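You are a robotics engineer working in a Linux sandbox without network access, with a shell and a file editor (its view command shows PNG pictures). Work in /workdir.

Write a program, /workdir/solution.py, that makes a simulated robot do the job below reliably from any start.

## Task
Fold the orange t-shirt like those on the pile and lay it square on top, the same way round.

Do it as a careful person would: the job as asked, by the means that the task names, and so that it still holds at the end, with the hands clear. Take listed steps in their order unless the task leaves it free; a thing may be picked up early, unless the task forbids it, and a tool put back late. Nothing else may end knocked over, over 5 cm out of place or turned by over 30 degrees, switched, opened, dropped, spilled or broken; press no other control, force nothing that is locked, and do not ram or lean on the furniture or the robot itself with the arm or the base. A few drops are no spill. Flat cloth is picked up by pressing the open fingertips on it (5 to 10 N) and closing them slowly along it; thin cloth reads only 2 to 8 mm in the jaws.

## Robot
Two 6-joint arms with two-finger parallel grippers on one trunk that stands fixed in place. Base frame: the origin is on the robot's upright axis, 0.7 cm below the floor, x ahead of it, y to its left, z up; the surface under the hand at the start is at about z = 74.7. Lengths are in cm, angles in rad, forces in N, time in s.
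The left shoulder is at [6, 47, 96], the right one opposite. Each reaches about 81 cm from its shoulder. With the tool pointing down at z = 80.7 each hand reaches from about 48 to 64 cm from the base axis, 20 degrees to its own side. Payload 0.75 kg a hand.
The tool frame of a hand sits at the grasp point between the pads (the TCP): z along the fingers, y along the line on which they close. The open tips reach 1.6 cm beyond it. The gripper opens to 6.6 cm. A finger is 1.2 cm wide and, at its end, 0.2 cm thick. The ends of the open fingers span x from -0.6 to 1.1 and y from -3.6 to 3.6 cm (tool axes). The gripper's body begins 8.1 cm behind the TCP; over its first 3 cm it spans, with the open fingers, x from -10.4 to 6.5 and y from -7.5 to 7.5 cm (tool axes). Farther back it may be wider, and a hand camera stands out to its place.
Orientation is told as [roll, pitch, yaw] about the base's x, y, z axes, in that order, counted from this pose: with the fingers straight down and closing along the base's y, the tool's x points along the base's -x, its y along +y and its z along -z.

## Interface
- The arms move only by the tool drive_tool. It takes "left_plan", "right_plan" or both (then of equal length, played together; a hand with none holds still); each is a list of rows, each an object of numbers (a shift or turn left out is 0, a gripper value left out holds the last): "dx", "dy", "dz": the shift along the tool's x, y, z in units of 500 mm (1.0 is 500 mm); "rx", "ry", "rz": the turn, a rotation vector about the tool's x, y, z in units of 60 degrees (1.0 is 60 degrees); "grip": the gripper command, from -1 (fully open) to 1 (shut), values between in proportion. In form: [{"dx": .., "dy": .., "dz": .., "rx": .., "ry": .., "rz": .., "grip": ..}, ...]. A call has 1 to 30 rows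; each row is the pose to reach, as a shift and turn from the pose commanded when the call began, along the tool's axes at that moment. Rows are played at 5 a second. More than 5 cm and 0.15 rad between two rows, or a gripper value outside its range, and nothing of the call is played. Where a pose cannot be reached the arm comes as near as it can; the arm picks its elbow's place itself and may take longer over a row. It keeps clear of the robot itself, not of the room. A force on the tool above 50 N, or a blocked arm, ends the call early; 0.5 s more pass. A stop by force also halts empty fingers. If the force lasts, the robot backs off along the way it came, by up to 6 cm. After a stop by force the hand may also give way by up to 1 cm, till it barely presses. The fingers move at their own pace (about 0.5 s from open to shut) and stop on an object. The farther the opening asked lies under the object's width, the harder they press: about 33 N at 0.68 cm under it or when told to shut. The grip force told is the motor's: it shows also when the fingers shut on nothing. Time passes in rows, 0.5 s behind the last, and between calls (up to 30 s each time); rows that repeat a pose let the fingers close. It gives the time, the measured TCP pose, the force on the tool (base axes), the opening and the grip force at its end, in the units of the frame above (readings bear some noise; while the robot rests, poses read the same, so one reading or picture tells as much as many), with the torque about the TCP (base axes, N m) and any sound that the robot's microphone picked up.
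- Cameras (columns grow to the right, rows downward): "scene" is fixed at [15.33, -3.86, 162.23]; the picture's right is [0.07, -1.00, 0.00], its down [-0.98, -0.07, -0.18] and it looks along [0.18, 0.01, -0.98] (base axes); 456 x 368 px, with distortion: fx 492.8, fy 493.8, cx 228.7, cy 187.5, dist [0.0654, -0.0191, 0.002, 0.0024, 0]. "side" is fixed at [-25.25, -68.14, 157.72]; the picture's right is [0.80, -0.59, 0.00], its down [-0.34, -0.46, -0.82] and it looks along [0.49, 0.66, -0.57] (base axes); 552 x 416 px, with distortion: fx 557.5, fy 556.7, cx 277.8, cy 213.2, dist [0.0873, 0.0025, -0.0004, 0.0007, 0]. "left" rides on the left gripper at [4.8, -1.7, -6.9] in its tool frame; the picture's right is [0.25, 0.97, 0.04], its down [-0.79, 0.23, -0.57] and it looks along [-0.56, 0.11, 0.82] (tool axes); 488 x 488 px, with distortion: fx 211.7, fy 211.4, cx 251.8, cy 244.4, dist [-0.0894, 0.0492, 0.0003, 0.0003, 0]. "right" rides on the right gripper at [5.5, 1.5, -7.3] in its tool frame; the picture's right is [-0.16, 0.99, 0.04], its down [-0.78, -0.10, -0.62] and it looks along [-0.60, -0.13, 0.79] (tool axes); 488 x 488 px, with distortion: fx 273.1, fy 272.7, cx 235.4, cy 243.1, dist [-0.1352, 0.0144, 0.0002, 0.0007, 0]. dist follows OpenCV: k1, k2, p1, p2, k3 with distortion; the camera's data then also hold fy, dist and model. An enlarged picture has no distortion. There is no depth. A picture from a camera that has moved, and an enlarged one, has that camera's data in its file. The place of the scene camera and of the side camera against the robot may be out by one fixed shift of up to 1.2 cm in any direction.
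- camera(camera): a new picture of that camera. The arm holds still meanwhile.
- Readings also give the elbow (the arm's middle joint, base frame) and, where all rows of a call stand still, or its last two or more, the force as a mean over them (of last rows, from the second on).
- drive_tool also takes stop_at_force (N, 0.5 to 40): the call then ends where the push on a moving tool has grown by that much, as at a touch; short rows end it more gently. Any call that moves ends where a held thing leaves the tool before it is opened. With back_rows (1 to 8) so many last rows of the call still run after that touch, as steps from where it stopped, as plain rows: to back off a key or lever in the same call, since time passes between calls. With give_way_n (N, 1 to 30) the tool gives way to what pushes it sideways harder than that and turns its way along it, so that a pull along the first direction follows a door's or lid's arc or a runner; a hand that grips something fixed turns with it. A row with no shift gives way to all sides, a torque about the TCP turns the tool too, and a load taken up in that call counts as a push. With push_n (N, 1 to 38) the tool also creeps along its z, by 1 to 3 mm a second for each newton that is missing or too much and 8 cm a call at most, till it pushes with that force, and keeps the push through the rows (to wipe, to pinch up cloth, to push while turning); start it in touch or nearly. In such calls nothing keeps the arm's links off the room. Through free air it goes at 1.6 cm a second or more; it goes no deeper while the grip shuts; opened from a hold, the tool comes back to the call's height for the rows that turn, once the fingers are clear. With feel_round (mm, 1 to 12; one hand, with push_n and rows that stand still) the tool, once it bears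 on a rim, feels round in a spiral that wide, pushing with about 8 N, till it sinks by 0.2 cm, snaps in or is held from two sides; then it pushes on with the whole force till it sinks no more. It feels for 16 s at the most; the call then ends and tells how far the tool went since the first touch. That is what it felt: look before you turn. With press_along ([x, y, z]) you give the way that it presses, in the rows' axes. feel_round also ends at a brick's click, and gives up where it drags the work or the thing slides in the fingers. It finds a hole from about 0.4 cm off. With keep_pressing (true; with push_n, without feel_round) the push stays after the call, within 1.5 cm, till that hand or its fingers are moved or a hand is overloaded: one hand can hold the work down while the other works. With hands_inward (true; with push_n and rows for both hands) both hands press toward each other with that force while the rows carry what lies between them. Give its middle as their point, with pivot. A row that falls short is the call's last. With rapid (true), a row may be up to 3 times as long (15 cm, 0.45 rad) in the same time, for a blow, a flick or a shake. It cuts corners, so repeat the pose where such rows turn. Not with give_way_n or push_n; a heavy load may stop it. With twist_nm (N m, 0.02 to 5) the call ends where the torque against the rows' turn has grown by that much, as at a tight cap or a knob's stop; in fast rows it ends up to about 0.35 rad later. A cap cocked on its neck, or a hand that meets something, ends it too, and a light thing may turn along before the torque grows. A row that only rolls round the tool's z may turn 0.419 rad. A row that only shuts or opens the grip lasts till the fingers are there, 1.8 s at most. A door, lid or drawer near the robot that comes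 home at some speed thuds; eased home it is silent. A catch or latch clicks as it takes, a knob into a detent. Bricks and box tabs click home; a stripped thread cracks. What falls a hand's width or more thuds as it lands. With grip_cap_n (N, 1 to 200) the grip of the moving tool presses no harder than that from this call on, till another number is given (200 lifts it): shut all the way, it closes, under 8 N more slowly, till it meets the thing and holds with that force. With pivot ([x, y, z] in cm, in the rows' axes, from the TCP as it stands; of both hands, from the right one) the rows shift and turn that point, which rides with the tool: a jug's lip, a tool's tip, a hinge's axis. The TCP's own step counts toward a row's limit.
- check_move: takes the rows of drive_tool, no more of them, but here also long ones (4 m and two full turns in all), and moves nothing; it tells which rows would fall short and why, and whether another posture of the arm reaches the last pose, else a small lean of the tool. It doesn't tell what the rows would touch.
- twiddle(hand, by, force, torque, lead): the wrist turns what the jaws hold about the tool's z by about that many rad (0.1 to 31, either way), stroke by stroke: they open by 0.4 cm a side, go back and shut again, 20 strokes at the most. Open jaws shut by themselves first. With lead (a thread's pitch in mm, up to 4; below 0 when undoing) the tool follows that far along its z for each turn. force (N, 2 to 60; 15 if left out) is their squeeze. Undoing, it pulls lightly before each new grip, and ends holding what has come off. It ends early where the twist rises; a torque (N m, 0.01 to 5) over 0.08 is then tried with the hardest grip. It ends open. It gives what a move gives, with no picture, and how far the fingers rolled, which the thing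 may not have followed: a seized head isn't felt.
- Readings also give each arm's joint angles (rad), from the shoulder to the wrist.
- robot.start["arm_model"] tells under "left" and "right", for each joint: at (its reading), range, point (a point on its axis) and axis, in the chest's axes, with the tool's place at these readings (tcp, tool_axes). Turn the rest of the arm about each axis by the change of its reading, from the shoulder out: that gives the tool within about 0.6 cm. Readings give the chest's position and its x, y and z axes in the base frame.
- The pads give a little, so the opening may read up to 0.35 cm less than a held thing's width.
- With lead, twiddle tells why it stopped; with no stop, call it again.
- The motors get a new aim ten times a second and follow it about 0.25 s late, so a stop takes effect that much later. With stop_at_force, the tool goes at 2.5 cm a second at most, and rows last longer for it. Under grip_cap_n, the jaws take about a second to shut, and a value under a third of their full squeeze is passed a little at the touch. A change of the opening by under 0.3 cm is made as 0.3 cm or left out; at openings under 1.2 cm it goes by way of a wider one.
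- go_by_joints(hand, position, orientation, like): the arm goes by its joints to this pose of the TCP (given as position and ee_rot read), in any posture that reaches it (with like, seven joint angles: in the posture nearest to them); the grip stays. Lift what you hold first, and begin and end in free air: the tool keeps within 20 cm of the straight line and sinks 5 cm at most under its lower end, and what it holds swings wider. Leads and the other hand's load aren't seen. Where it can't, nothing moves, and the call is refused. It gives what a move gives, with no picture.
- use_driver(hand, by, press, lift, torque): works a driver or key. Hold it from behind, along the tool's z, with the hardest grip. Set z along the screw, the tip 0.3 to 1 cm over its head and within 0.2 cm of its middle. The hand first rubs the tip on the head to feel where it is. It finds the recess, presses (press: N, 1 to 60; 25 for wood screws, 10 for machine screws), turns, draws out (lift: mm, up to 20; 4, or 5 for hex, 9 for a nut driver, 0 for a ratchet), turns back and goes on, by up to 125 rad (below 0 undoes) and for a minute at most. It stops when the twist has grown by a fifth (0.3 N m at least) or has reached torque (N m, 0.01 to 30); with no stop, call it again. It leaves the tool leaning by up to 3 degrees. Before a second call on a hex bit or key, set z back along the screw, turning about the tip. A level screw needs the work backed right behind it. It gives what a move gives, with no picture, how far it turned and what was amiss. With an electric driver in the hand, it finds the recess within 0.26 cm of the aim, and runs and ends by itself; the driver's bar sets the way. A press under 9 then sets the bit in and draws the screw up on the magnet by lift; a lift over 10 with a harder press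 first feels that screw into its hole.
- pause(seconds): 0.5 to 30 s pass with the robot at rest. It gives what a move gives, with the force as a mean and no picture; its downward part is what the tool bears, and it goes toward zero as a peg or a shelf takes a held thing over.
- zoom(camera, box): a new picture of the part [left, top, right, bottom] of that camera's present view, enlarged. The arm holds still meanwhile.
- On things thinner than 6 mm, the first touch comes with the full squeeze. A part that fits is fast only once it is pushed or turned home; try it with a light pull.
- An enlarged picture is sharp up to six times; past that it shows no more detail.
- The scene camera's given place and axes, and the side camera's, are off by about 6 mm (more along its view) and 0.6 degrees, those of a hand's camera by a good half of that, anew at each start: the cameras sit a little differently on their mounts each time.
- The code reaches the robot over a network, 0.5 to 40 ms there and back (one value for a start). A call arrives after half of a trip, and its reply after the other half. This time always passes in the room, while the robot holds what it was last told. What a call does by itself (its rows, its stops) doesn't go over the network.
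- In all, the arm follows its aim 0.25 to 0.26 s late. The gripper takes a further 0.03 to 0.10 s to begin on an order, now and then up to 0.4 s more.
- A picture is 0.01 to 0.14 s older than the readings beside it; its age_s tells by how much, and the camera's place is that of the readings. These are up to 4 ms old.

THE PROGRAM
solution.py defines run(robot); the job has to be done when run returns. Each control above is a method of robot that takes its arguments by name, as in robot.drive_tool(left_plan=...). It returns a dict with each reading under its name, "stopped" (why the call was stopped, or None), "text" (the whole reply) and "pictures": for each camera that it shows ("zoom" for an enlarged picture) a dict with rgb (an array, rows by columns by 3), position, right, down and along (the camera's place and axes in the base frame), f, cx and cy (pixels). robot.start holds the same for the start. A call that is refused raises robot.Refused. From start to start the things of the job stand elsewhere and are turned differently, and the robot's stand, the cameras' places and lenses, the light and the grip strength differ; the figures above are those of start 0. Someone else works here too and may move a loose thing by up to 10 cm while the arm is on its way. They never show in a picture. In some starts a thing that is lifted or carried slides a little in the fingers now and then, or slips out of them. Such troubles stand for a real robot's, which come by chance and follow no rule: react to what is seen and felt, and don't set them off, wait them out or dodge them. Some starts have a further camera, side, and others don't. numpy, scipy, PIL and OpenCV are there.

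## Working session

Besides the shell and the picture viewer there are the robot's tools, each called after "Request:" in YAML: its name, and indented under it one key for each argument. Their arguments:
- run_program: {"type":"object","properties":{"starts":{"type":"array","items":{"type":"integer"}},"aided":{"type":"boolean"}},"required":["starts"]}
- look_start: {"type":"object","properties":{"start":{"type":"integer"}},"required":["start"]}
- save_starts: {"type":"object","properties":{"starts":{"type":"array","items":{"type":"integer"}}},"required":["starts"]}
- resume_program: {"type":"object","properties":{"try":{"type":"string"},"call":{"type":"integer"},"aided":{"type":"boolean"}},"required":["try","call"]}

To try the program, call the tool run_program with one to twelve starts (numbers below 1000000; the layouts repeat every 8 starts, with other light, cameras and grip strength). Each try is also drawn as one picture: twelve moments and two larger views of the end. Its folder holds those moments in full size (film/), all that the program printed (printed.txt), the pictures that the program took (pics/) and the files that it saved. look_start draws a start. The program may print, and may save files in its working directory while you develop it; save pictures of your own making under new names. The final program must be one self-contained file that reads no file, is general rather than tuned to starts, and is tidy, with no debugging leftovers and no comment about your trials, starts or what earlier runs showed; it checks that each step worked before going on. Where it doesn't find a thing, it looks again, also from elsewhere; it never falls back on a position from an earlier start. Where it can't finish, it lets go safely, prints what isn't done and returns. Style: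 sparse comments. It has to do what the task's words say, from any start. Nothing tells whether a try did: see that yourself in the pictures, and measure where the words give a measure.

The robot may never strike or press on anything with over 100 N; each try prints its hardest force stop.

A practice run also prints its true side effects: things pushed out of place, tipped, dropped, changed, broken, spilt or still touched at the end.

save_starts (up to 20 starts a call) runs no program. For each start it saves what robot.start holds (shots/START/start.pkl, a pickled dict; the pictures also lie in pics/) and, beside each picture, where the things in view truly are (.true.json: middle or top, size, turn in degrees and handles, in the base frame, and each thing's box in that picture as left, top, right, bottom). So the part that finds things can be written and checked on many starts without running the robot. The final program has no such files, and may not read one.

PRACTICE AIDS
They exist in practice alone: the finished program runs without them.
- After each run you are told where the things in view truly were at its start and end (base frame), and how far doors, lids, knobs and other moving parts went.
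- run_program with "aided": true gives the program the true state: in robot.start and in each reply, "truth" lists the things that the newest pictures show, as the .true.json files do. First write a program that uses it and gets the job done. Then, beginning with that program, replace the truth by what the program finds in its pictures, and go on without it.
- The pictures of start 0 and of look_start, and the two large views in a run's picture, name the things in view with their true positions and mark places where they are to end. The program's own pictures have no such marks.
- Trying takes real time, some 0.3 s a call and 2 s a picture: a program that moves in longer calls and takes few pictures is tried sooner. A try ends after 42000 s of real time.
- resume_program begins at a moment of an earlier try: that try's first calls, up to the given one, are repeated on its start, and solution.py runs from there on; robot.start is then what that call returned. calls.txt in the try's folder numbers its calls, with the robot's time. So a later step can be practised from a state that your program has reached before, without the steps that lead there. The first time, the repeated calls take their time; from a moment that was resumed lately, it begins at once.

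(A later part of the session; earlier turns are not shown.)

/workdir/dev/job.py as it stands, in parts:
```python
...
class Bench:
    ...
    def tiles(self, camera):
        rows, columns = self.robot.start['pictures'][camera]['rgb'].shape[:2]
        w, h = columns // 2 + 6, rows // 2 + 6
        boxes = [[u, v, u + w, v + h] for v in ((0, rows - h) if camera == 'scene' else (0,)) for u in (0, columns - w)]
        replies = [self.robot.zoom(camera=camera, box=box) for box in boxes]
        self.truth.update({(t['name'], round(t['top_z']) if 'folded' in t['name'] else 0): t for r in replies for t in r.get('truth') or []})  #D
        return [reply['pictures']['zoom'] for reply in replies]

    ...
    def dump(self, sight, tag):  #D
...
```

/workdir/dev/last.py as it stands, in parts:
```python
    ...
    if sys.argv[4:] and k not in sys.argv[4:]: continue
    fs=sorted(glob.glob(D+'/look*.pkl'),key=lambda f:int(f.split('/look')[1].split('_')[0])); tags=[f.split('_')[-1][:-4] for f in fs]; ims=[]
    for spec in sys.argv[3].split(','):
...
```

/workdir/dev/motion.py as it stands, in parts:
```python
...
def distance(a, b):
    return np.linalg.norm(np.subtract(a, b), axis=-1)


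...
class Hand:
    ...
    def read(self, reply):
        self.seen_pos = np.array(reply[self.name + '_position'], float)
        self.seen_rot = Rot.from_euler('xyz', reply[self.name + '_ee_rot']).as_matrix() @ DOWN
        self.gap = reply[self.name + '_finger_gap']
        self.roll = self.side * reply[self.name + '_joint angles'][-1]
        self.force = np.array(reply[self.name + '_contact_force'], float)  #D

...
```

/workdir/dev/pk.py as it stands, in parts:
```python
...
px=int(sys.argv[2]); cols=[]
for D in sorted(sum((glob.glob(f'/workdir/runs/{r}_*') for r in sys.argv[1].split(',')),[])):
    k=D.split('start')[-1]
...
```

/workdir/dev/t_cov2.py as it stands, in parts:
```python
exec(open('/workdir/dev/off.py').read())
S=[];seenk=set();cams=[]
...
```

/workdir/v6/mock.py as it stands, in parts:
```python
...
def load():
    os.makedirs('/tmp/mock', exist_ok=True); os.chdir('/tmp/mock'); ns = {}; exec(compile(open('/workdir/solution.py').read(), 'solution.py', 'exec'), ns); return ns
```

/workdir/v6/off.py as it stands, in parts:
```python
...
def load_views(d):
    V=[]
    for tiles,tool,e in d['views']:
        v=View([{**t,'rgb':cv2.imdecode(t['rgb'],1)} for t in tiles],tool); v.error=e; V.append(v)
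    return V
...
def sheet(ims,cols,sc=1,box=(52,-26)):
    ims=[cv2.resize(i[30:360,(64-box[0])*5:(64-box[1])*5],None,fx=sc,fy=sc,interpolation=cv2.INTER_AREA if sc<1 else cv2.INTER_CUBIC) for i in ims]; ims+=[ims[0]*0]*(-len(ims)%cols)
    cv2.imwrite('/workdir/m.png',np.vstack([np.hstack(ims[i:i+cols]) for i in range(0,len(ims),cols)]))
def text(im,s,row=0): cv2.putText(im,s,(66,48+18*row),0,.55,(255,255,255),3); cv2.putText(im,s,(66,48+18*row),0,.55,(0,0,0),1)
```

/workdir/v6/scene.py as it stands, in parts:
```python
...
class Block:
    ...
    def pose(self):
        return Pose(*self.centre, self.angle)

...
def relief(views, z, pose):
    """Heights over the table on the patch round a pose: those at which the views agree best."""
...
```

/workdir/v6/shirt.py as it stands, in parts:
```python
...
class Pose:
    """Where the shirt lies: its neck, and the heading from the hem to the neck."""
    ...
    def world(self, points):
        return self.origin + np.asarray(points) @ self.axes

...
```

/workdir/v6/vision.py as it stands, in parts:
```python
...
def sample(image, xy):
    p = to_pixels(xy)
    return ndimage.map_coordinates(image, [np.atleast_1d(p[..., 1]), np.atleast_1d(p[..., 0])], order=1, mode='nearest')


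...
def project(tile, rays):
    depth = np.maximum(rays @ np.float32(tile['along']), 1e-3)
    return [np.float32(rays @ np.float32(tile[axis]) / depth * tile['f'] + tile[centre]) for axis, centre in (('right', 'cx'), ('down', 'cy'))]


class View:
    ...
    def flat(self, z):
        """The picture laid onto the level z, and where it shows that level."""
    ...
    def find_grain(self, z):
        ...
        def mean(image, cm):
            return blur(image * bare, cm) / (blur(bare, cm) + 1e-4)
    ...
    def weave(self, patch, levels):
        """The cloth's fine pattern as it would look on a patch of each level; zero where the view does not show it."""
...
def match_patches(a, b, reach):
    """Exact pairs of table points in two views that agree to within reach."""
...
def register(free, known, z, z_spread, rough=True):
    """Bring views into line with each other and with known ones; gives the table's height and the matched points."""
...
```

```bash
cd /workdir/dev; sed -n '/^held/,$p' ../runs/050_start109/log.txt | grep -v "^ snap" | cut -c1-190 | head -120; nproc; free -g
```

```text
held 6.199999999999999 [  9.63 -10.23]
  l t622.1 (6s) cmd [33.1 37.2 81.3] err [-0.2 -0.1 -0.2] F [-1.5 -0.5  2.8] gap 6.59 
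  r t622.1 (6s) cmd [34.4 10.2 81.3] err [-0.2 -0.6 -1.1] F [-4.4 -6.8  4.3] gap 6.59 
  l t622.8 (1s) cmd [33.4 35.8 78.8] err [-0.3  0.  -0.2] F [-3.7  1.2  3.6] gap 6.59 
  r t622.8 (1s) cmd [34.5 12.3 79.7] err [-0.2 -0.7 -1.3] F [-5.1 -7.2  3. ] gap 6.59 
  l t624.0 (1s) cmd [33.5 35.7 77.2] err [-0.4  0.1 -0.1] F [-5.2  2.5  8.8] gap 6.52 
  r t624.0 (1s) cmd [34.6 12.4 78.3] err [-0.1 -0.7 -1.3] F [-4.6 -5.9  4.1] gap 6.59 
tips [([-0.2, 12.5], -0.57, -1.38), ([0.0, -12.5], -0.78, 0.5)]
  l t627.1 (2s) cmd [33.6 34.4 77.2] err [-0.7  0.2 -0.1] F [-7.3  7.5 11. ] gap 6.52 {'rapid': True}
  r t627.1 (3s) cmd [34.5 13.7 78.1] err [-0.  -0.8 -1.3] F [-4.8 -8.3  3.8] gap 6.59 {'rapid': True}
tips [([-0.5, 11.3], -0.56, -1.37), ([0.1, -11.3], -1.0, 0.43)]
  l t630.2 (32s) cmd [33.6 33.2 77.2] err [-1.   0.3 -0.1] F [-10.4  11.2  13.9] gap 6.48 {'rapid': True}
  r t630.2 (32s) cmd [34.5 14.9 78.1] err [ 0.  -0.8 -1.4] F [-5.1 -7.1  5.5] gap 6.59 {'rapid': True}
tips [([-0.8, 10.2], -0.58, -1.38), ([0.2, -10.0], -1.08, 0.35)]
  l t633.5 (40s) cmd [33.7 31.9 77.2] err [-1.   0.2 -0.1] F [-9.6  9.4 13.2] gap 6.48 {'rapid': True}
  r t633.5 (40s) cmd [34.4 16.2 78.1] err [-0.1 -0.8 -1.5] F [-5.3 -7.8  6. ] gap 6.59 {'rapid': True}
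tips [([-0.8, 8.8], -0.57, -1.37), ([0.1, -8.8], -1.12, 0.27)]
  l t636.9 (40s) cmd [33.7 30.6 77.2] err [-1.   0.3 -0.1] F [-10.3  13.5  16.7] gap 6.48 {'rapid': True}
  r t636.9 (40s) cmd [34.3 17.4 78.1] err [-0.  -0.8 -1.5] F [-4.3 -8.2  5.4] gap 6.59 {'rapid': True}
tips [([-0.8, 7.7], -0.56, -1.38), ([0.1, -7.6], -1.15, 0.17)]
  l t640.5 (48s) cmd [33.8 29.4 77.2] err [-0.9  0.7 -0.1] F [-12.7  15.5  19.6] gap 6.48 {'rapid': True}
  r t640.5 (48s) cmd [34.3 18.7 78.1] err [-0.  -0.8 -1.5] F [-5.4 -9.6  5. ] gap 6.59 {'rapid': True}
tips [([-0.7, 6.8], -0.56, -1.37), ([0.1, -6.3], -1.18, 0.07)]
  l t642.9 (44s) cmd [33.7 31.7 75.8] err [-0.2 -0.3 -0.4] F [ 2.6 -2.6 -0.3] gap 0.68 
  r t642.9 (44s) cmd [34.4 16.4 76.7] err [-0.5 -0.3 -1.6] F [0.  0.8 1.1] gap 0.83 
tips [([0.0, 7.0], -0.02, -1.3), ([-0.2, -6.9], -0.36, -0.29)]
  l t644.4 (30s) cmd [33.5 31.8 80.9] err [-0.5 -0.4 -0.7] F [ 2.7 -4.  -5.2] gap 0.68 
  r t644.4 (30s) cmd [34.3 15.6 80.9] err [-1.4 -0.  -2.5] F [ 4.3 12.2 -6.1] gap 0.76 
  l t647.8 (57s) cmd [ 41.1  32.3 104.8] err [-0.5 -0.5 -1.4] F [-0.2 -2.7 -4. ] gap 0.65 
  r t647.8 (57s) cmd [ 41.9  15.8 104.8] err [-1.5  1.  -4. ] F [-1.5  2.9 -3.5] gap 0.72 
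span 13.866666666666667 12.460216696756472
  l t651.9 (64s) cmd [ 27.4  -8.5 102.9] err [-0.6  0.1 -0.8] F [-2.   0.7  0.5] gap 0.65 
  r t651.9 (64s) cmd [ 27.2 -25.  102.9] err [-0.5  0.7 -0.5] F [ 3.8  8.7 -0.9] gap 0.72 
  l t653.6 (33s) cmd [27.9 -8.6 94.6] err [-0.9 -0.4 -0.1] F [ 2.1 -7.4  2.4] gap 0.65 
  r t653.6 (33s) cmd [ 27.7 -25.7  94.3] err [-0.7  0.5  0. ] F [-1.6  7.1  1.8] gap 0.72 
  l t654.6 (21s) cmd [28.2 -8.1 94. ] err [-0.9 -0.5 -0. ] F [ 1.2 -8.4  4. ] gap 0.65 
  r t654.6 (21s) cmd [ 27.9 -25.6  93.9] err [-0.6  0.5 -0.1] F [-0.2  6.4  1.6] gap 0.72 
  l t656.3 (47s) cmd [36.1 -8.1 94. ] err [-1.5 -0.4 -0.8] F [-4.1  0.6  1.1] gap 0.68 
  r t656.3 (47s) cmd [ 35.6 -25.5  94. ] err [-1.4  0.9 -0.6] F [-6.7  6.7 -1.6] gap 0.72 
  l t658.0 (51s) cmd [42.7 -8.4 89.8] err [-1.5 -0.8 -0.9] F [-6.7  2.7  1.2] gap 0.68 
  r t658.0 (51s) cmd [ 42.4 -26.   89.6] err [-1.4  1.1 -0.6] F [-6.8  4.   0.5] gap 0.72 
  l t660.0 (66s) cmd [45.7 -8.  82.8] err [-1.8 -0.9 -0.8] F [-6.5  2.3  3.5] gap 0.68 
  r t660.0 (66s) cmd [ 45.5 -26.2  82.4] err [-1.6  1.5 -0.7] F [-6.8  5.5  2.1] gap 0.72 
  l t660.7 (24s) cmd [46.  -7.9 82.6] err [-2.  -1.1 -0.6] F [-6.7  0.6  2.6] gap 0.68 
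  r t660.7 (24s) cmd [ 45.7 -26.6  82.5] err [-1.7  1.7 -0.6] F [-7.9  6.5  1.2] gap 0.72 
LOOK 20 lain area 43 [[48.2, -15.7, 82.2], [50.5, -20.7, 81.6], [36.1, -16.1, 79.5], [36.9, -8.2, 80.7]] [48.4, -18.3, 83.7] 0.22 real 4154
 slabs [[40.2, -17.1], [40.6, -17.3], [41.4, -16.4]]
 true [[-10.7, 7.8], [-6.8, -12.0], [9.7, -8.7], [7.7, 8.9]] pile [[-9.1, 9.0], [-8.8, -9.7], [9.1, -9.6], [11.5, 8.8]] neck [ 8.21 -1.11] thick 7.0
overhang [[0.7, 1.1, 1.6, -1.7], [2.8, 3.5, 2.5, -0.6], [0.5, -0.6, -0.5, -0.1], [0.6, 1.3, 1.2, 0.7]] lime [[-3.3, -3.7]]
  l t664.6 (98s) cmd [ 34.1  -8.5 101.9] err [-0.3 -0.4 -2. ] F [  5.  -10.5  -0.3] gap 0.65 
  r t664.6 (98s) cmd [ 33.9 -25.1 101.9] err [ 0.   0.3 -0.7] F [ 5.7  4.7 -2.4] gap 0.68 
  l t665.9 (25s) cmd [ 29.5  -4.9 102.1] err [-0.6 -0.4 -1.8] F [  4.8 -10.7  -0.3] gap 0.65 
  r t665.9 (25s) cmd [ 27.2 -21.  102.1] err [ 0.   0.1 -0.4] F [ 5.3  4.8 -0.8] gap 0.68 
  l t667.7 (35s) cmd [30.1 -4.5 94.9] err [-0.7 -0.4 -0.4] F [-0.6 -5.6  2. ] gap 0.65 
  r t667.7 (35s) cmd [ 27.2 -21.1  93.6] err [-0.2  0.1 -0.1] F [1.1 3.9 3.4] gap 0.68 
  l t668.6 (25s) cmd [30.2 -4.5 93.6] err [-0.6 -0.4 -0.3] F [ 0.7 -4.6  2.4] gap 0.65 
  r t668.6 (25s) cmd [ 27.2 -21.2  93.2] err [-0.1  0.2 -0.1] F [1.3 5.8 3.3] gap 0.68 
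  l t670.3 (42s) cmd [36.9 -6.1 93.5] err [-1.4 -0.4 -0.8] F [-6.9  2.7 -0.1] gap 0.65 
  r t670.3 (42s) cmd [ 32.9 -22.7  93.3] err [-1.   0.3 -0.6] F [-4.9  3.9 -0.6] gap 0.68 
  l t672.0 (50s) cmd [43.6 -7.4 89.2] err [-1.7 -0.8 -1.1] F [-9.2  4.4  2.4] gap 0.65 
  r t672.0 (50s) cmd [ 39.7 -24.1  88.9] err [-1.1  0.5 -0.6] F [-6.1  4.3  1.4] gap 0.68 
  l t673.6 (46s) cmd [46.9 -7.7 82.9] err [-2.  -1.  -1.1] F [-11.    5.7   3.2] gap 0.68 
  r t673.6 (46s) cmd [ 42.8 -24.9  82.4] err [-1.3  1.  -0.5] F [-5.5  4.3  2.1] gap 0.68 
  l t674.3 (25s) cmd [47.2 -7.5 82.9] err [-2.1 -1.2 -1. ] F [-11.9   4.5   3.4] gap 0.68 
  r t674.3 (25s) cmd [ 43.  -25.4  82.4] err [-1.3  1.1 -0.4] F [-4.8  6.   2.2] gap 0.68 
LOOK 24 lain area 0 [[47.8, -15.9, 81.7], [49.3, -21.4, 81.3], [35.6, -12.2, 79.5], [37.8, -5.6, 80.0]] [47.4, -18.9, 82.8] 0.23 real 4517
 slabs [[40.3, -17.1], [40.6, -17.3], [41.4, -16.4]]
 true [[-11.2, -7.4], [7.3, -9.2], [8.6, 8.8], [-9.7, 11.7]] pile [[-8.9, 9.0], [-8.9, -9.6], [9.0, -9.6], [11.5, 8.8]] neck [ 7.12 -1.72] thick 6.1
overhang [[3.3, 3.6, 2.1, 0.7], [0.2, 0.5, 1.4, 2.6], [-1.2, -0.6, -0.5, -0.1], [0.6, 1.3, 1.2, 0.6]] lime []
  l t677.7 (60s) cmd [51.1 -2.3 83.5] err [-0.6  0.5 -2.7] F [-3.8  1.4 -1.9] gap 2.95 
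  l t681.4 (64s) cmd [42.5  0.4 98. ] err [-0.3  0.1 -2.6] F [-0.7  0.2 -3.4] gap 2.95 
  r t684.3 (51s) cmd [ 43.7 -30.6  83.1] err [-0.6  0.  -0.7] F [-4.5  0.8  1.1] gap 2.99 
  r t688.1 (2s) cmd [ 35.5 -31.3  98. ] err [-0.4 -0.  -1.1] F [-0.2  0.2 -4.1] gap 2.99 
  l t693.4 (4s) cmd [ 30.  45. 112.] err [ 0.3 -0.2 -0.3] F [ 5.1 -0.2  3.2] gap 6.55 
  r t693.4 (4s) cmd [ 30. -45. 112.] err [-0.   0.2 -1. ] F [-1.2  0.5 -3. ] gap 6.59 
  l t695.5 (1s) cmd [ 34.  21. 119.] err [ 0.   0.  -0.5] F [-5.8  6.1 -7.7] gap 6.55 
  r t695.5 (1s) cmd [ 34. -21. 119.] err [-0.2  0.2 -0.7] F [-6.1 -5.8 -7.8] gap 6.59 
  l t696.8 (1s) cmd [ 37.5  20.  120. ] err [ 0.1  0.1 -0.6] F [-6.5  7.4 -8. ] gap 6.55 
  r t696.8 (1s) cmd [ 37.5 -20.  120. ] err [-0.1  0.1 -0.8] F [-7.6 -6.4 -8.8] gap 6.59 
  l t698.0 (1s) cmd [ 41.  19. 120.] err [ 0.3 -0.1 -0.7] F [ 3.1 -3.1  3.3] gap 6.55 
  r t698.0 (1s) cmd [ 41. -19. 120.] err [-0.   0.  -0.5] F [-4.3 -4.8 -4.1] gap 6.59 
follow 0.6826697892271663 21.5123542323911 19.30210341933082 6.9127995148250765
LOOK 31 top area 0 [[49.4, -17.4, 81.2], [50.2, -22.6, 80.8], [36.7, -12.8, 79.2], [38.7, -6.4, 80.1]] [48.9, -20.1, 82.0] 0.24 real 4722
 slabs [[40.2, -17.1], [40.6, -17.3], [41.4, -16.4]]
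 true [[-11.0, -7.5], [8.3, -10.8], [11.2, 6.2], [-8.6, 11.3]] pile [[-9.0, 9.0], [-8.9, -9.7], [9.1, -9.6], [11.6, 8.9]] neck [ 8.73 -2.91] thick 3.7
overhang [[2.2, 2.6, 1.3, 0.5], [-0.1, 0.3, 1.5, 2.3], [-0.8, -0.8, -0.3, 0.1], [0.4, -1.4, -2.6, -0.8]] lime []
CHECK 2.587055402953057 None 2.0999999999999996 4.8
Traceback (most recent call last):
  File "solution.py", line 1683, in run
    try: main(Shim(robot))
         ~~~~^^^^^^^^^^^^^
  File "solution.py", line 1693, in main
    job.check_top()
    ~~~~~~~~~~~~~^^
  File "solution.py", line 1547, in check_top
    expect(lime is not None and distance(lime, [-PRINT_OFFSET, 0]) < 3, 'the print does not lie as on the pile')
    ~~~~~~^^^^^^^^^^^^^^^^^^^^^^^^^^^^^^^^^^^^^^^^^^^^^^^^^^^^^^^^^^^^^^^^^^^^^^^^^^^^^^^^^^^^^^^^^^^^^^^^^^^^^^
  File "solution.py", line 788, in expect
    raise kind(trouble)
<run_path>.Setback: the print does not lie as on the pile

real 4724.872706890106
2
               total        used        free      shared  buff/cache   available
Mem:               3           0           3           0           0           3
Swap:              0           0           0
```

```bash
cd /workdir/dev; cat > t_diff.py <<'E'
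exec(open('/workdir/dev/off.py').read())
P=np.moveaxis(np.mgrid[16:-16:-1/10,16:-16:-1/10],0,-1); ims=[]
for D in sorted(sum((glob.glob(f'/workdir/runs/{r}_*') for r in sys.argv[1].split(',')),[])):
    fs=sorted(glob.glob(D+'/look*.pkl'),key=lambda f:int(f.split('look')[1].split('_')[0]))
    for i,f in enumerate(fs):
        if 'lain' not in f or 'packet' not in fs[i-1]: continue
        d0,d1=(pickle.load(open(g,'rb')) for g in (fs[i-1],f)); d0['views']=d0['views'][:1]
        v0,v1=load_views(d0)[0],load_views(d1)[0]; p=d1['pile']; pose=Pose(*p['centre'],p['angle']); z=d1['z']+p['height']
        def rgb(v):
            rays=np.float32(v.rays(pose.world(P).reshape(-1,2),z)).reshape(*P.shape[:2],3); im=0
            for t in v.tiles:
                part=cv2.remap(t['rgb'],*project(t,rays),cv2.INTER_LINEAR); im=np.maximum(im,part)
            return im
        a,b=(next(v.weave(pose.world(P),[z])) for v in (v0,v1))
        c=np.max([cv2.GaussianBlur(np.roll(a,(i,j),(0,1))*b,(0,0),2.5,sigmaY=9) for i in (-1,0,1) for j in (-1,0,1)],0)
        row=np.vstack([rgb(v0)[...,::-1],rgb(v1)[...,::-1],cv2.cvtColor((c*255).clip(0,255).astype('u1'),cv2.COLOR_GRAY2BGR)]).copy()
        cv2.putText(row,D.split('start')[1],(2,14),0,.5,(255,255,255),1); ims.append(cv2.resize(row,None,fx=.75,fy=.75,interpolation=cv2.INTER_AREA)); print(v0.tiles[0]['rgb'].shape,v0.tiles[0]['f'])
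cv2.imwrite('/workdir/m.png',np.hstack(ims[:8]))
E
python3 t_diff.py 049
```

```text
(373, 456, 3) 971.8
(373, 456, 3) 977.8
(373, 456, 3) 996.1
(373, 456, 3) 970.1
(373, 456, 3) 998.9
(373, 456, 3) 992.2
(373, 456, 3) 972.8
```

View /workdir/m.png

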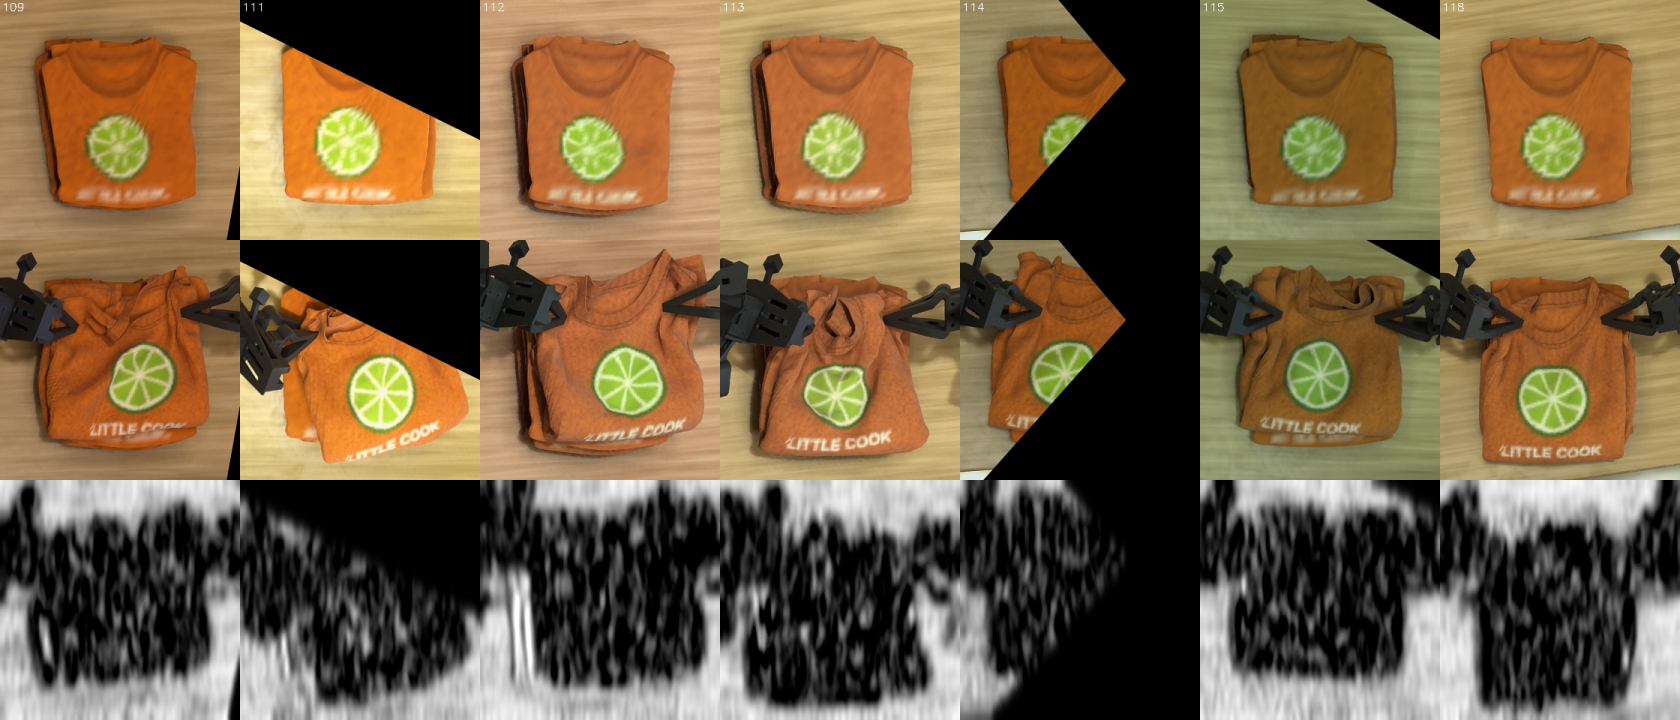

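```bash
cd /workdir/dev; cat t_st.py; cat > t_rereg.py <<'E'
exec(open('/workdir/dev/off.py').read())
for D in sorted(glob.glob(f'/workdir/runs/{sys.argv[1]}_*')):
    if sys.argv[3:] and D.split('start')[1] not in sys.argv[3:]: continue
    fs=sorted(glob.glob(D+'/look*.pkl'),key=lambda f:int(f.split('look')[1].split('_')[0]))
    d=pickle.load(open(fs[0],'rb')); K=load_views(d); z=d['z']
    for v in K: v.find_grain(z)
    for f in fs:
        if not re.search(sys.argv[2],f): continue
        V=load_views(pickle.load(open(f,'rb'))); out=[]
        for v,k in zip(V,K):
            v.find_grain(z); p=match_patches(v,k,2.5); out.append('%d:%.2f'%(len(p),np.median(distance(p[:,0],p[:,1])) if len(p) else -1))
        print(D[-3:],f.split('/')[-1],*out,flush=True)
E
time python3 t_rereg.py 049 "top|strip|clear" 112 118 111 115
```

```text
exec(open('/workdir/dev/off.py').read())
rows=[]
for a in sys.argv[1:]:
  for D in sorted(glob.glob(f'/workdir/runs/{a}*')):
    fs=sorted(glob.glob(D+'/look*.pkl'),key=lambda f:int(f.split('/look')[1].split('_')[0]))
    for i,f in enumerate(fs):
        if not f.endswith('_top.pkl') or 'pushed' in fs[i-1]: continue
        b=[g for g in fs[:i] if 'packet' in g or 'turned' in g][-1]; H=[]
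        for g in (b,f):
            d=pickle.load(open(g,'rb')); V=load_views(d); p=d['pile']; pose=Pose(*p['centre'],p['angle']); H.append(relief(V,d['z'],pose))
        T=H[1]-H[0]; inner=(abs(PATCH)<np.array([p['length'],p['width']])/2-2.8).all(-1)
        print(f[14:],'cover %.2f'%(T[inner]>.7).mean(),'thick',np.percentile(T[inner],[2,10,50,90,99]),'bare',np.percentile(H[0][inner],[1,50,99])-p['height'])
        rgb=V[0].flat(d['z']+7.5)[0]; px=to_pixels(pose.world(PATCH*1.25)).astype('f4'); rgb=cv2.remap(rgb,px[...,0],px[...,1],cv2.INTER_CUBIC).clip(0,255).astype('u1')[...,::-1].copy()
        cv2.putText(rgb,D[14:].replace('start',''),(2,12),0,.45,(255,255,255),1)
        C=lambda h,m: cv2.applyColorMap((h/m*255).clip(0,255).astype('u1'),cv2.COLORMAP_TURBO)
        rows.append(np.vstack([rgb,C(H[1],12),C(T,6)]))
cv2.imwrite('/workdir/m.png',np.hstack(rows))
111 look16_strip.pkl 91:0.02 82:0.07 92:0.08 99:0.18 82:0.27 140:0.06 121:0.18
111 look41_top.pkl 85:0.02 87:0.12 69:0.09 114:0.05 68:0.12 175:0.08 141:0.11
112 look13_strip.pkl 101:0.02 40:0.07 85:0.20 50:0.08 92:0.40 59:0.07 93:0.09
112 look38_top.pkl 131:0.02 43:0.09 79:0.26 62:0.06 88:0.34 97:0.08 131:0.09
112 look39_clear.pkl 131:0.02 45:0.08 80:0.19 62:0.09 88:0.32 97:0.09 131:0.10
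112 look40_clear.pkl 131:0.02 44:0.09 79:0.21 63:0.15 85:0.34 97:0.26 130:0.09
112 look41_clear.pkl 131:0.03 45:0.05 79:0.20 63:0.14 89:0.28 98:0.09 132:0.08
112 look42_clear.pkl 130:0.02 44:0.08 78:0.19 62:0.09 88:0.30 97:0.21 128:0.35
115 look12_strip.pkl 83:0.02 46:0.07 86:0.07 59:0.06 94:0.05 93:0.09 132:0.11
115 look33_top.pkl 104:0.02 50:0.09 83:0.07 71:0.06 83:0.09 136:0.11 154:0.15
118 look11_strip.pkl 130:0.02 91:0.06 103:0.07 109:0.03 107:0.06 130:0.19 132:0.11
118 look36_top.pkl 148:0.02 74:0.07 95:0.13 99:0.04 111:0.08 148:0.11 167:0.07
real	0m17.756s
user	0m27.274s
sys	0m0.542s
```

```bash
cd /workdir/dev; cat > t_st2.py <<'E'
exec(open('/workdir/dev/off.py').read())
PATCH = np.moveaxis(np.mgrid[15:-15:-1 / 8, 15:-15:-1 / 8], 0, -1)
rows=[]
for a in sys.argv[1:]:
  for D in sorted(glob.glob(f'/workdir/runs/{a}*')):
    fs=sorted(glob.glob(D+'/look*.pkl'),key=lambda f:int(f.split('/look')[1].split('_')[0])); K=None
    for i,f in enumerate(fs):
        if not f.endswith('_top.pkl') or 'pushed' in fs[i-1]: continue
        c='/tmp/st_'+f[14:].replace('/','_')
        if not os.path.exists(c):
            if K is None:
                d=pickle.load(open(fs[0],'rb')); K=load_views(d); [v.find_grain(d['z']) for v in K]
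            b=[g for g in fs[:i] if 'packet' in g or 'survey' in g][-1]; H=[]; pose=None; I=[]; E=[]
            for g in (b,f):
                d=pickle.load(open(g,'rb')); V=load_views(d); t=time.time(); register(V[1:],K,d['z'],.01,rough=False); t1=time.time()
                if pose is None: p=d['pile']; pose=Pose(*p['centre'],p['angle'])
                H.append(relief(V,d['z'],pose)); print(t1-t,time.time()-t1,flush=True); E.append([v.error for v in V])
                best=max(V[:7],key=lambda v: sample(v.flat(d['z']+7)[1]*1.,pose.world(PATCH[::20,::20]*.85).reshape(-1,2)).mean()-.003*distance(v.origin[:2],pose.origin)*45/(v.origin[2]-d['z']))
                rays=np.float32(best.rays(pose.world(PATCH).reshape(-1,2),d['z']+p['height']+1.5*len(I))).reshape(*PATCH.shape[:2],3); im=0
                for t in best.tiles: im=np.maximum(im,cv2.remap(t['rgb'],*project(t,rays),cv2.INTER_LINEAR))
                I.append(im[...,::-1].copy())
            pickle.dump((H,I,p,E),open(c,'wb'))
        H,I,p,E=pickle.load(open(c,'rb'))
        T=H[1]-H[0]; inner=(abs(PATCH)<np.array([p['length'],p['width']])/2-2.8).all(-1)
        print(f[14:],'cover %.2f'%(T[inner]>.7).mean(),'thick',np.percentile(T[inner],[2,10,50,90,99]),'bare',np.percentile(H[0][inner],[1,50,99])-p['height'])
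        cv2.putText(I[1],D[14:].replace('start',''),(2,12),0,.45,(255,255,255),1)
        C=lambda h,m: cv2.applyColorMap((h/m*255).clip(0,255).astype('u1'),cv2.COLORMAP_TURBO)
        col=[I[1],C(H[0],12),C(H[1],12),C(T,6)]
        for im in col: cv2.rectangle(im,(int(120-4*p['width']),int(120-4*p['length'])),(int(120+4*p['width']),int(120+4*p['length'])),(255,255,255),1)
        rows.append(np.vstack(col))
cv2.imwrite('/workdir/m.png',np.hstack(rows))
E
time python3 t_st2.py 049 050
```

```text
4.8674094676971436 2.276442527770996
5.636212587356567 2.1501100063323975
049_start109/look44_top.pkl cover 1.00 thick [1.65 2.25 3.45 4.8  6.15] bare [-1.43 -0.68  0.67]
5.001096963882446 2.2818284034729004
6.1075756549835205 2.3286855220794678
049_start111/look41_top.pkl cover 1.00 thick [2.1  2.55 3.45 4.5  4.95] bare [-1.74 -0.69  0.96]
4.665133714675903 2.30118727684021
5.8595476150512695 2.2633955478668213
049_start112/look38_top.pkl cover 1.00 thick [2.25 2.7  3.45 4.05 4.5 ] bare [-1.4  -0.5   0.85]
5.158791780471802 2.2607827186584473
5.787699222564697 2.2893385887145996
049_start113/look44_top.pkl cover 1.00 thick [1.95 2.55 3.75 4.95 5.55] bare [-1.52 -0.62  0.58]
5.165781497955322 2.253302812576294
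5.477834939956665 2.2510006427764893
049_start114/look38_top.pkl cover 1.00 thick [2.7  3.15 3.75 4.95 7.2 ] bare [-2.29 -0.34  0.86]
5.470080137252808 2.275603771209717
6.237867116928101 2.0936949253082275
049_start115/look33_top.pkl cover 1.00 thick [1.96 2.7  3.9  4.65 5.1 ] bare [-1.33 -0.43  1.37]
5.6944849491119385 2.291877031326294
6.818018198013306 2.291823387145996
049_start118/look36_top.pkl cover 1.00 thick [2.55 2.7  3.45 4.05 4.35] bare [-0.91 -0.31  1.19]
8.5159752368927 2.826429843902588
5.749119281768799 2.13527250289917
050_start109/look31_top.pkl cover 1.00 thick [1.95 2.4  3.3  4.2  4.8 ] bare [-1.36 -0.61  0.44]
real	2m22.799s
user	3m22.928s
sys	0m2.099s
```

View /workdir/m.png

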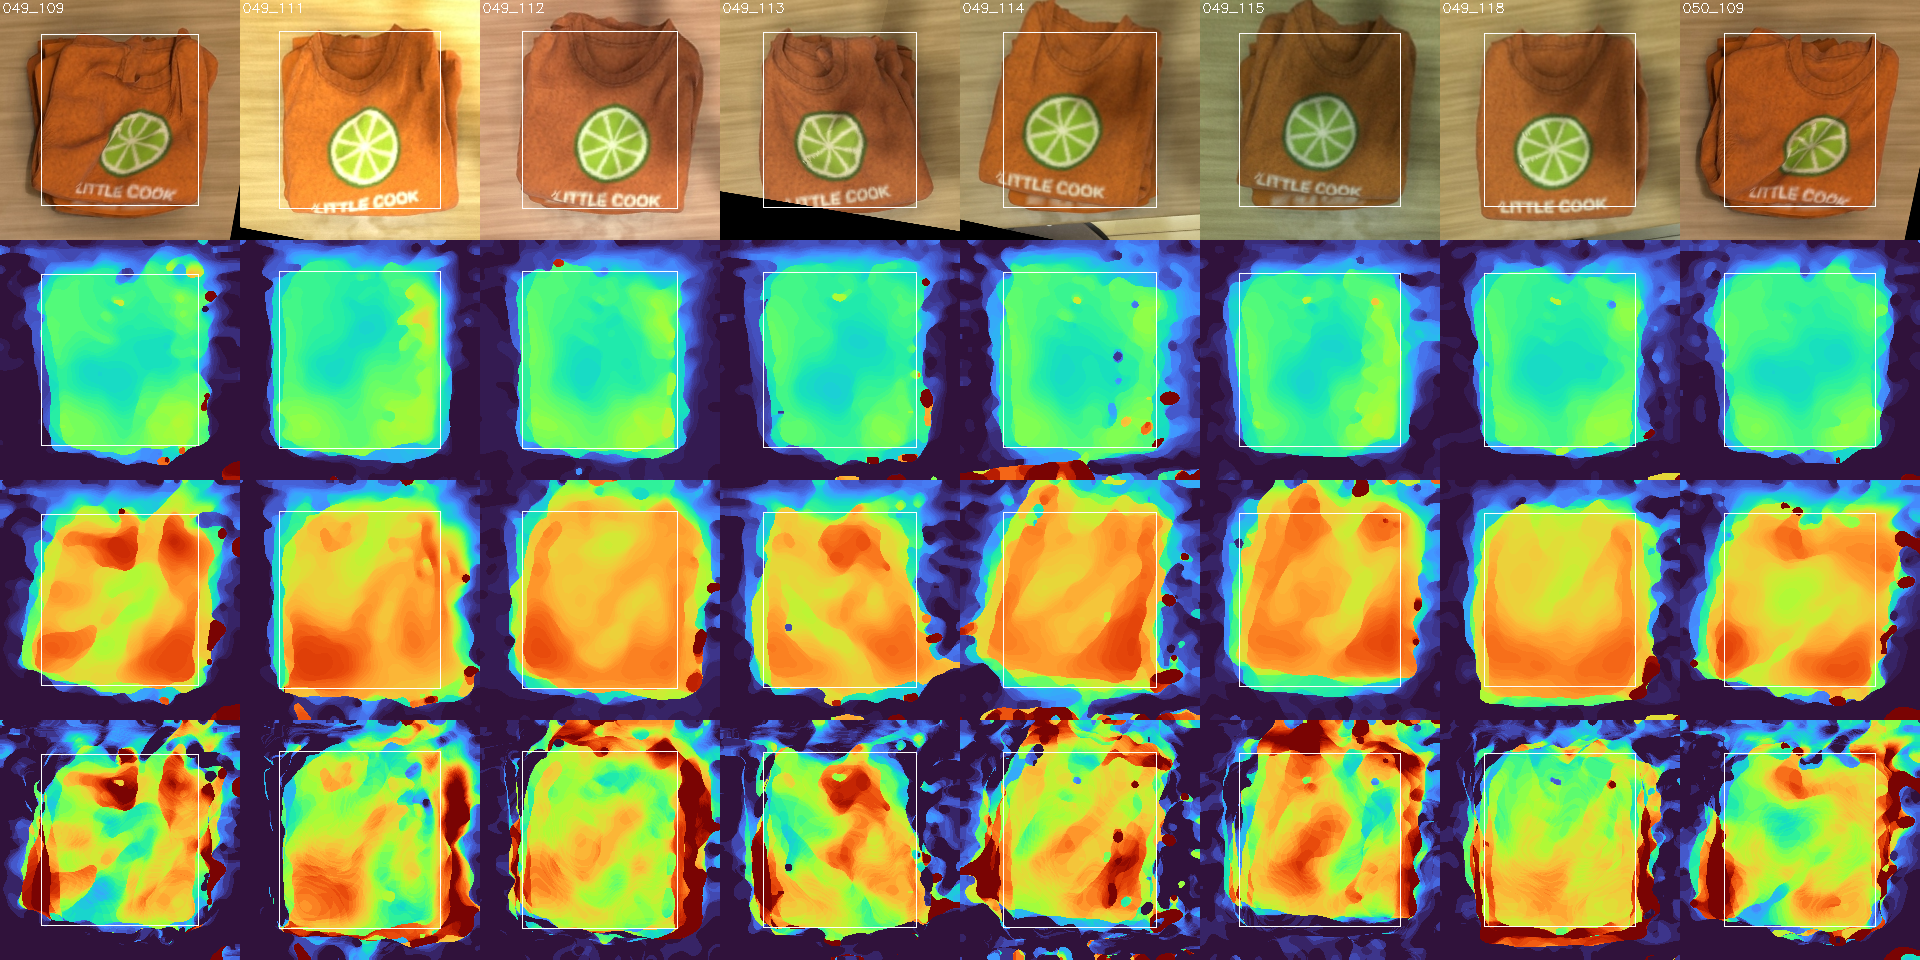

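```bash
cd /workdir/dev; for s in 112 114; do echo == $s; sed -n '/^CHECK/,$p' ../runs/049_start$s/log.txt | grep -v " 1[12][0-9]\. *\] err\|^ snap" | cut -c1-170 | head -60; done
```

```text
== 112
CHECK 2.661675072391674 [-3.45 -0.08] -2.6999999999999997 4.6499999999999995
SETBACK the shirt does not lie evenly
  l t533.4 (4s) cmd [ 41.  19. 130.] err [ 0.5 -0.4 -1.6] F [ 5.3 -4.   6.7] gap 6.60 
  r t533.4 (4s) cmd [ 41. -19. 130.] err [ 0.7  0.5 -1.9] F [ 0.7 -0.4 -3.4] gap 6.60 
follow 0.7144607843137255 22.698957421672098 20.170664795355723 8.469262669738042
LOOK 39 clear area 26 [[50.9, -15.1, 82.3], [50.4, -22.4, 82.2], [37.7, -20.2, 80.2], [37.2, -16.8, 79.8]] [50.6, -19.5, 82.5] 0.27 real 6497
 slabs [[39.7, -16.4], [40.0, -16.9], [40.7, -16.2]]
 true [[-10.0, -11.1], [10.9, -11.3], [13.4, 5.7], [-9.3, 9.0]] pile [[-8.2, -10.2], [9.6, -8.6], [11.3, 9.4], [-9.9, 8.4]] neck [11.19 -1.79] thick 3.3
load [3.3  4.35 8.4 ]
  r t549.7 (4s) cmd [ 34.9 -12.1  87.4] err [ 0.1  0.1 -0.2] F [1.8 1.2 2.6] gap 3.95 
  r t550.5 (7s) cmd [ 34.8 -12.2  84.6] err [ 0.1  0.1 -0.2] F [0.8 1.  2.5] gap 3.95 
  r t560.8 (321s) cmd [ 34.8 -12.2  83.7] err [ 0.   0.  -3.3] F [-0.2 -0.6  6.4] gap 0.00 {'push_n': 3}
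  l t562.9 (82s) cmd [ 41.  19. 130.] err [ 0.4 -0.5 -1.7] F [ 0.3  1.4 -4.1] gap 6.60 
  r t562.9 (82s) cmd [ 34.8 -12.2  90.4] err [-0.5 -0.3 -1.8] F [-1.3  0.  -4.5] gap 6.55 
follow 0.7606318347509113 22.696501038298376 19.352792045966314 8.341529959899662
LOOK 40 clear area 26 [[50.8, -15.0, 82.3], [50.3, -22.4, 82.3], [37.7, -20.2, 80.2], [37.1, -16.8, 79.5]] [50.4, -19.3, 82.5] 0.27 real 6958
 slabs [[39.7, -16.4], [40.0, -16.9], [40.7, -16.2]]
 true [[-10.2, -10.9], [10.9, -11.3], [13.4, 5.8], [-10.5, 8.8]] pile [[-8.5, -10.2], [9.6, -8.6], [11.3, 9.5], [-10.1, 8.4]] neck [10.97 -1.61] thick 3.1
load [3.  4.2 7.5]
  r t579.9 (4s) cmd [ 42.1 -18.7  87.4] err [-0.1  0.  -0.3] F [0.3 1.5 3.5] gap 3.95 
  r t580.6 (4s) cmd [ 42.2 -18.7  84.7] err [-0.2  0.1 -0.2] F [-0.1  1.5  2.8] gap 3.95 
  r t587.1 (174s) cmd [ 42.2 -18.7  83.8] err [-0.1  0.1 -3.2] F [0.8 1.6 4.6] gap 0.00 {'push_n': 3}
  l t589.3 (63s) cmd [ 41.  19. 130.] err [ 0.5 -0.4 -1.9] F [ 0.   0.6 -3.6] gap 6.60 
  r t589.3 (63s) cmd [ 42.2 -18.7  90.6] err [-0.7 -0.3 -1.9] F [-1.2  0.3 -3.7] gap 6.60 
follow 0.6968944099378882 22.72513417302889 19.516118712715144 7.688487699347095
LOOK 41 clear area 23 [[50.9, -15.9, 82.3], [50.4, -23.3, 81.8], [38.1, -20.8, 80.1], [37.3, -17.1, 79.6]] [50.5, -20.3, 82.0] 0.26 real 7236
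 slabs [[39.8, -16.6], [40.0, -17.0], [40.7, -16.3]]
 true [[-10.1, -11.0], [10.9, -11.5], [13.5, 5.0], [-10.2, 8.9]] pile [[-8.5, -10.1], [9.6, -8.7], [11.4, 9.1], [-9.9, 8.5]] neck [11.06 -2.41] thick 3.0
load [2.7 3.6 3.9]
  r t605.7 (4s) cmd [ 39.3 -13.3  87. ] err [ 0.3 -0.3 -0.5] F [2.1 1.3 3.3] gap 4.03 
  r t606.5 (4s) cmd [ 39.  -13.   84.5] err [ 0.3 -0.3 -0.5] F [1.3 0.6 2.1] gap 4.03 
  r t612.4 (170s) cmd [ 39.  -13.   83.6] err [ 0.2 -0.2 -3.3] F [-0.2 -0.7  5.8] gap 0.00 {'push_n': 3}
  l t614.7 (76s) cmd [ 41.  19. 130.] err [ 0.4 -0.4 -1.3] F [-1.6  2.6 -6.6] gap 6.60 
  r t614.7 (76s) cmd [ 39.  -13.   90.6] err [-0.3 -0.7 -2.1] F [ 0.3 -0.2 -3.7] gap 6.60 
follow 0.7582417582417582 22.72379312395514 19.28946921276608 8.22770186986368
LOOK 42 clear area 24 [[50.8, -15.9, 82.2], [50.4, -23.3, 81.8], [38.0, -20.8, 80.1], [37.3, -17.1, 79.6]] [50.4, -20.2, 82.0] 0.27 real 7520
 slabs [[39.8, -16.6], [40.0, -17.0], [40.7, -16.3]]
 true [[-10.1, -10.9], [10.9, -11.4], [13.5, 5.0], [-10.3, 8.9]] pile [[-8.6, -10.1], [9.6, -8.7], [11.3, 9.2], [-10.0, 8.6]] neck [10.95 -2.32] thick 3.3
load [2.55 3.75 6.3 ]
  r t631.2 (4s) cmd [ 41.8 -12.3  87.4] err [-0.3 -0.2 -0.6] F [2.  0.1 3.3] gap 3.98 
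  r t631.9 (1s) cmd [ 42.  -12.1  85. ] err [-0.4 -0.2 -0.4] F [1.5 2.1 2.3] gap 3.98 
  r t637.9 (118s) cmd [ 42.  -12.1  84.1] err [-0.4 -0.2 -3.5] F [ 0.4 -0.4  4.4] gap 0.00 {'push_n': 3}
  l t640.1 (58s) cmd [ 41.  19. 130.] err [ 0.6 -0.2 -1.6] F [ 6.5 -5.5  7.6] gap 6.60 
  r t640.1 (58s) cmd [ 42.  -12.1  90.8] err [-0.8 -0.5 -2.4] F [ 0.2 -0.2 -4.2] gap 6.60 
LOOK 43 open area 23 [[50.7, -15.9, 82.1], [50.5, -23.3, 81.8], [38.1, -20.7, 80.1], [37.4, -17.0, 79.6]] [50.6, -20.3, 82.0] 0.26 real 7728
 slabs [[39.8, -16.6], [40.0, -17.0], [40.7, -16.3]]
pile [ 40.85 -18.37] -5 [23.29 20.6   6.62]
LOOK 44 open area 0 [[50.7, -15.9, 82.1], [50.5, -23.3, 81.8], [38.1, -20.7, 80.1], [37.4, -17.0, 79.6]] [50.6, -20.3, 82.0] 0.26 real 7756
 slabs [[39.8, -16.6], [40.0, -17.0], [40.7, -16.3]]
FAILED the shirt was not found
real 7763.650840520859
== 114
CHECK 3.07407155768513 [-1.47  2.25] 2.8500000000000005 7.3500000000000005
SETBACK the print does not lie as on the pile
  l t563.3 (4s) cmd [ 41.  19. 130.] err [ 0.4 -0.5 -1.8] F [ 1.2  0.4 -2.9] gap 6.57 
  r t563.3 (4s) cmd [ 41. -19. 130.] err [ 0.6  0.4 -2.1] F [ 0.6 -1.3 -3.8] gap 6.54 
follow 0.6566125290023201 22.413459608622592 19.4934305344263 8.230433076196272
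LOOK 39 clear area 0 [[54.7, -16.2, 79.3], [44.5, -18.2, 79.5], [39.4, -22.4, 79.6], [34.9, -11.7, 80.1]] [52.6, -18.4, 80.0] 0.25 real 6326
 slabs [[40.2, -16.4], [40.5, -17.0], [41.2, -16.4]]
 true [[-10.6, -6.9], [10.2, -9.7], [14.9, 5.1], [-7.3, 12.2]] pile [[-9.1, -9.2], [8.9, -9.9], [11.9, 8.5], [-9.4, 9.3]] neck [12.53 -0.91] thick 3.9
load [3.9  4.95 5.7 ]
  r t578.9 (4s) cmd [ 35.7 -20.4  86.2] err [-0.5 -0.1 -0.2] F [1.4 1.6 3.3] gap 4.03 
  r t579.6 (12s) cmd [ 36.2 -20.2  83.4] err [-0.5 -0.  -0. ] F [0.4 1.2 1.7] gap 4.00 
  r t586.8 (225s) cmd [ 36.2 -20.2  82.5] err [-0.4 -0.  -2.6] F [-0.5  1.2  5.1] gap 0.22 {'push_n': 3}
  r t589.1 (61s) cmd [ 35.7 -20.4  96.7] err [-0.6 -0.6 -1.4] F [-0.6  0.5 -4.5] gap 0.22 
  l t590.8 (36s) cmd [ 41.  19. 130.] err [ 0.7 -0.4 -1.8] F [ 0.6 -0.4 -2.8] gap 6.57 
  r t599.3 (105s) cmd [38.  11.  82.8] err [-0.5 -0.6 -1. ] F [ -8.4 -14.2   0.7] gap 0.22 
  r t601.2 (36s) cmd [38.  11.  92.8] err [-0.5 -0.6 -3.1] F [-0.8  0.  -4.4] gap 6.60 
follow 0.776495278069255 21.943208593554495 19.01517885505894 5.422660875820728
LOOK 41 clear area 339 [[40.9, 16.6, 74.6], [31.8, 1.9, 73.9], [42.8, 11.2, 74.2], [32.4, 20.2, 73.8]] [47.3, 9.5, 73.9] 0.21 real 6905
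 slabs [[40.1, -16.4], [40.5, -17.0], [41.2, -16.4]]
 true [[-15.0, 33.7], [-10.2, 15.9], [8.6, 31.1], [1.3, 36.9]] pile [[-9.0, -9.2], [9.0, -9.9], [11.9, 8.4], [-9.3, 9.2]] neck [ 4.91 26.43] thick 5.7
load [0.   0.15 0.15]
LOOK 42 open area 338 [[40.9, 16.6, 74.6], [31.8, 1.9, 73.9], [42.8, 11.2, 74.2], [32.4, 20.2, 73.8]] [47.3, 9.5, 73.9] 0.21 real 6924
 slabs [[40.1, -16.4], [40.5, -17.0], [41.2, -16.4]]
  l t628.2 (2s) cmd [ 41.  19. 130.] err [ 0.5 -0.5 -1.8] F [ 1.8 -1.  -1.1] gap 6.57 
  r t628.2 (2s) cmd [ 41. -19. 130.] err [ 0.6  0.3 -1.7] F [-1.1 -2.3 -4.9] gap 6.60 
FAILED out of time
real 6929.0095319747925
```

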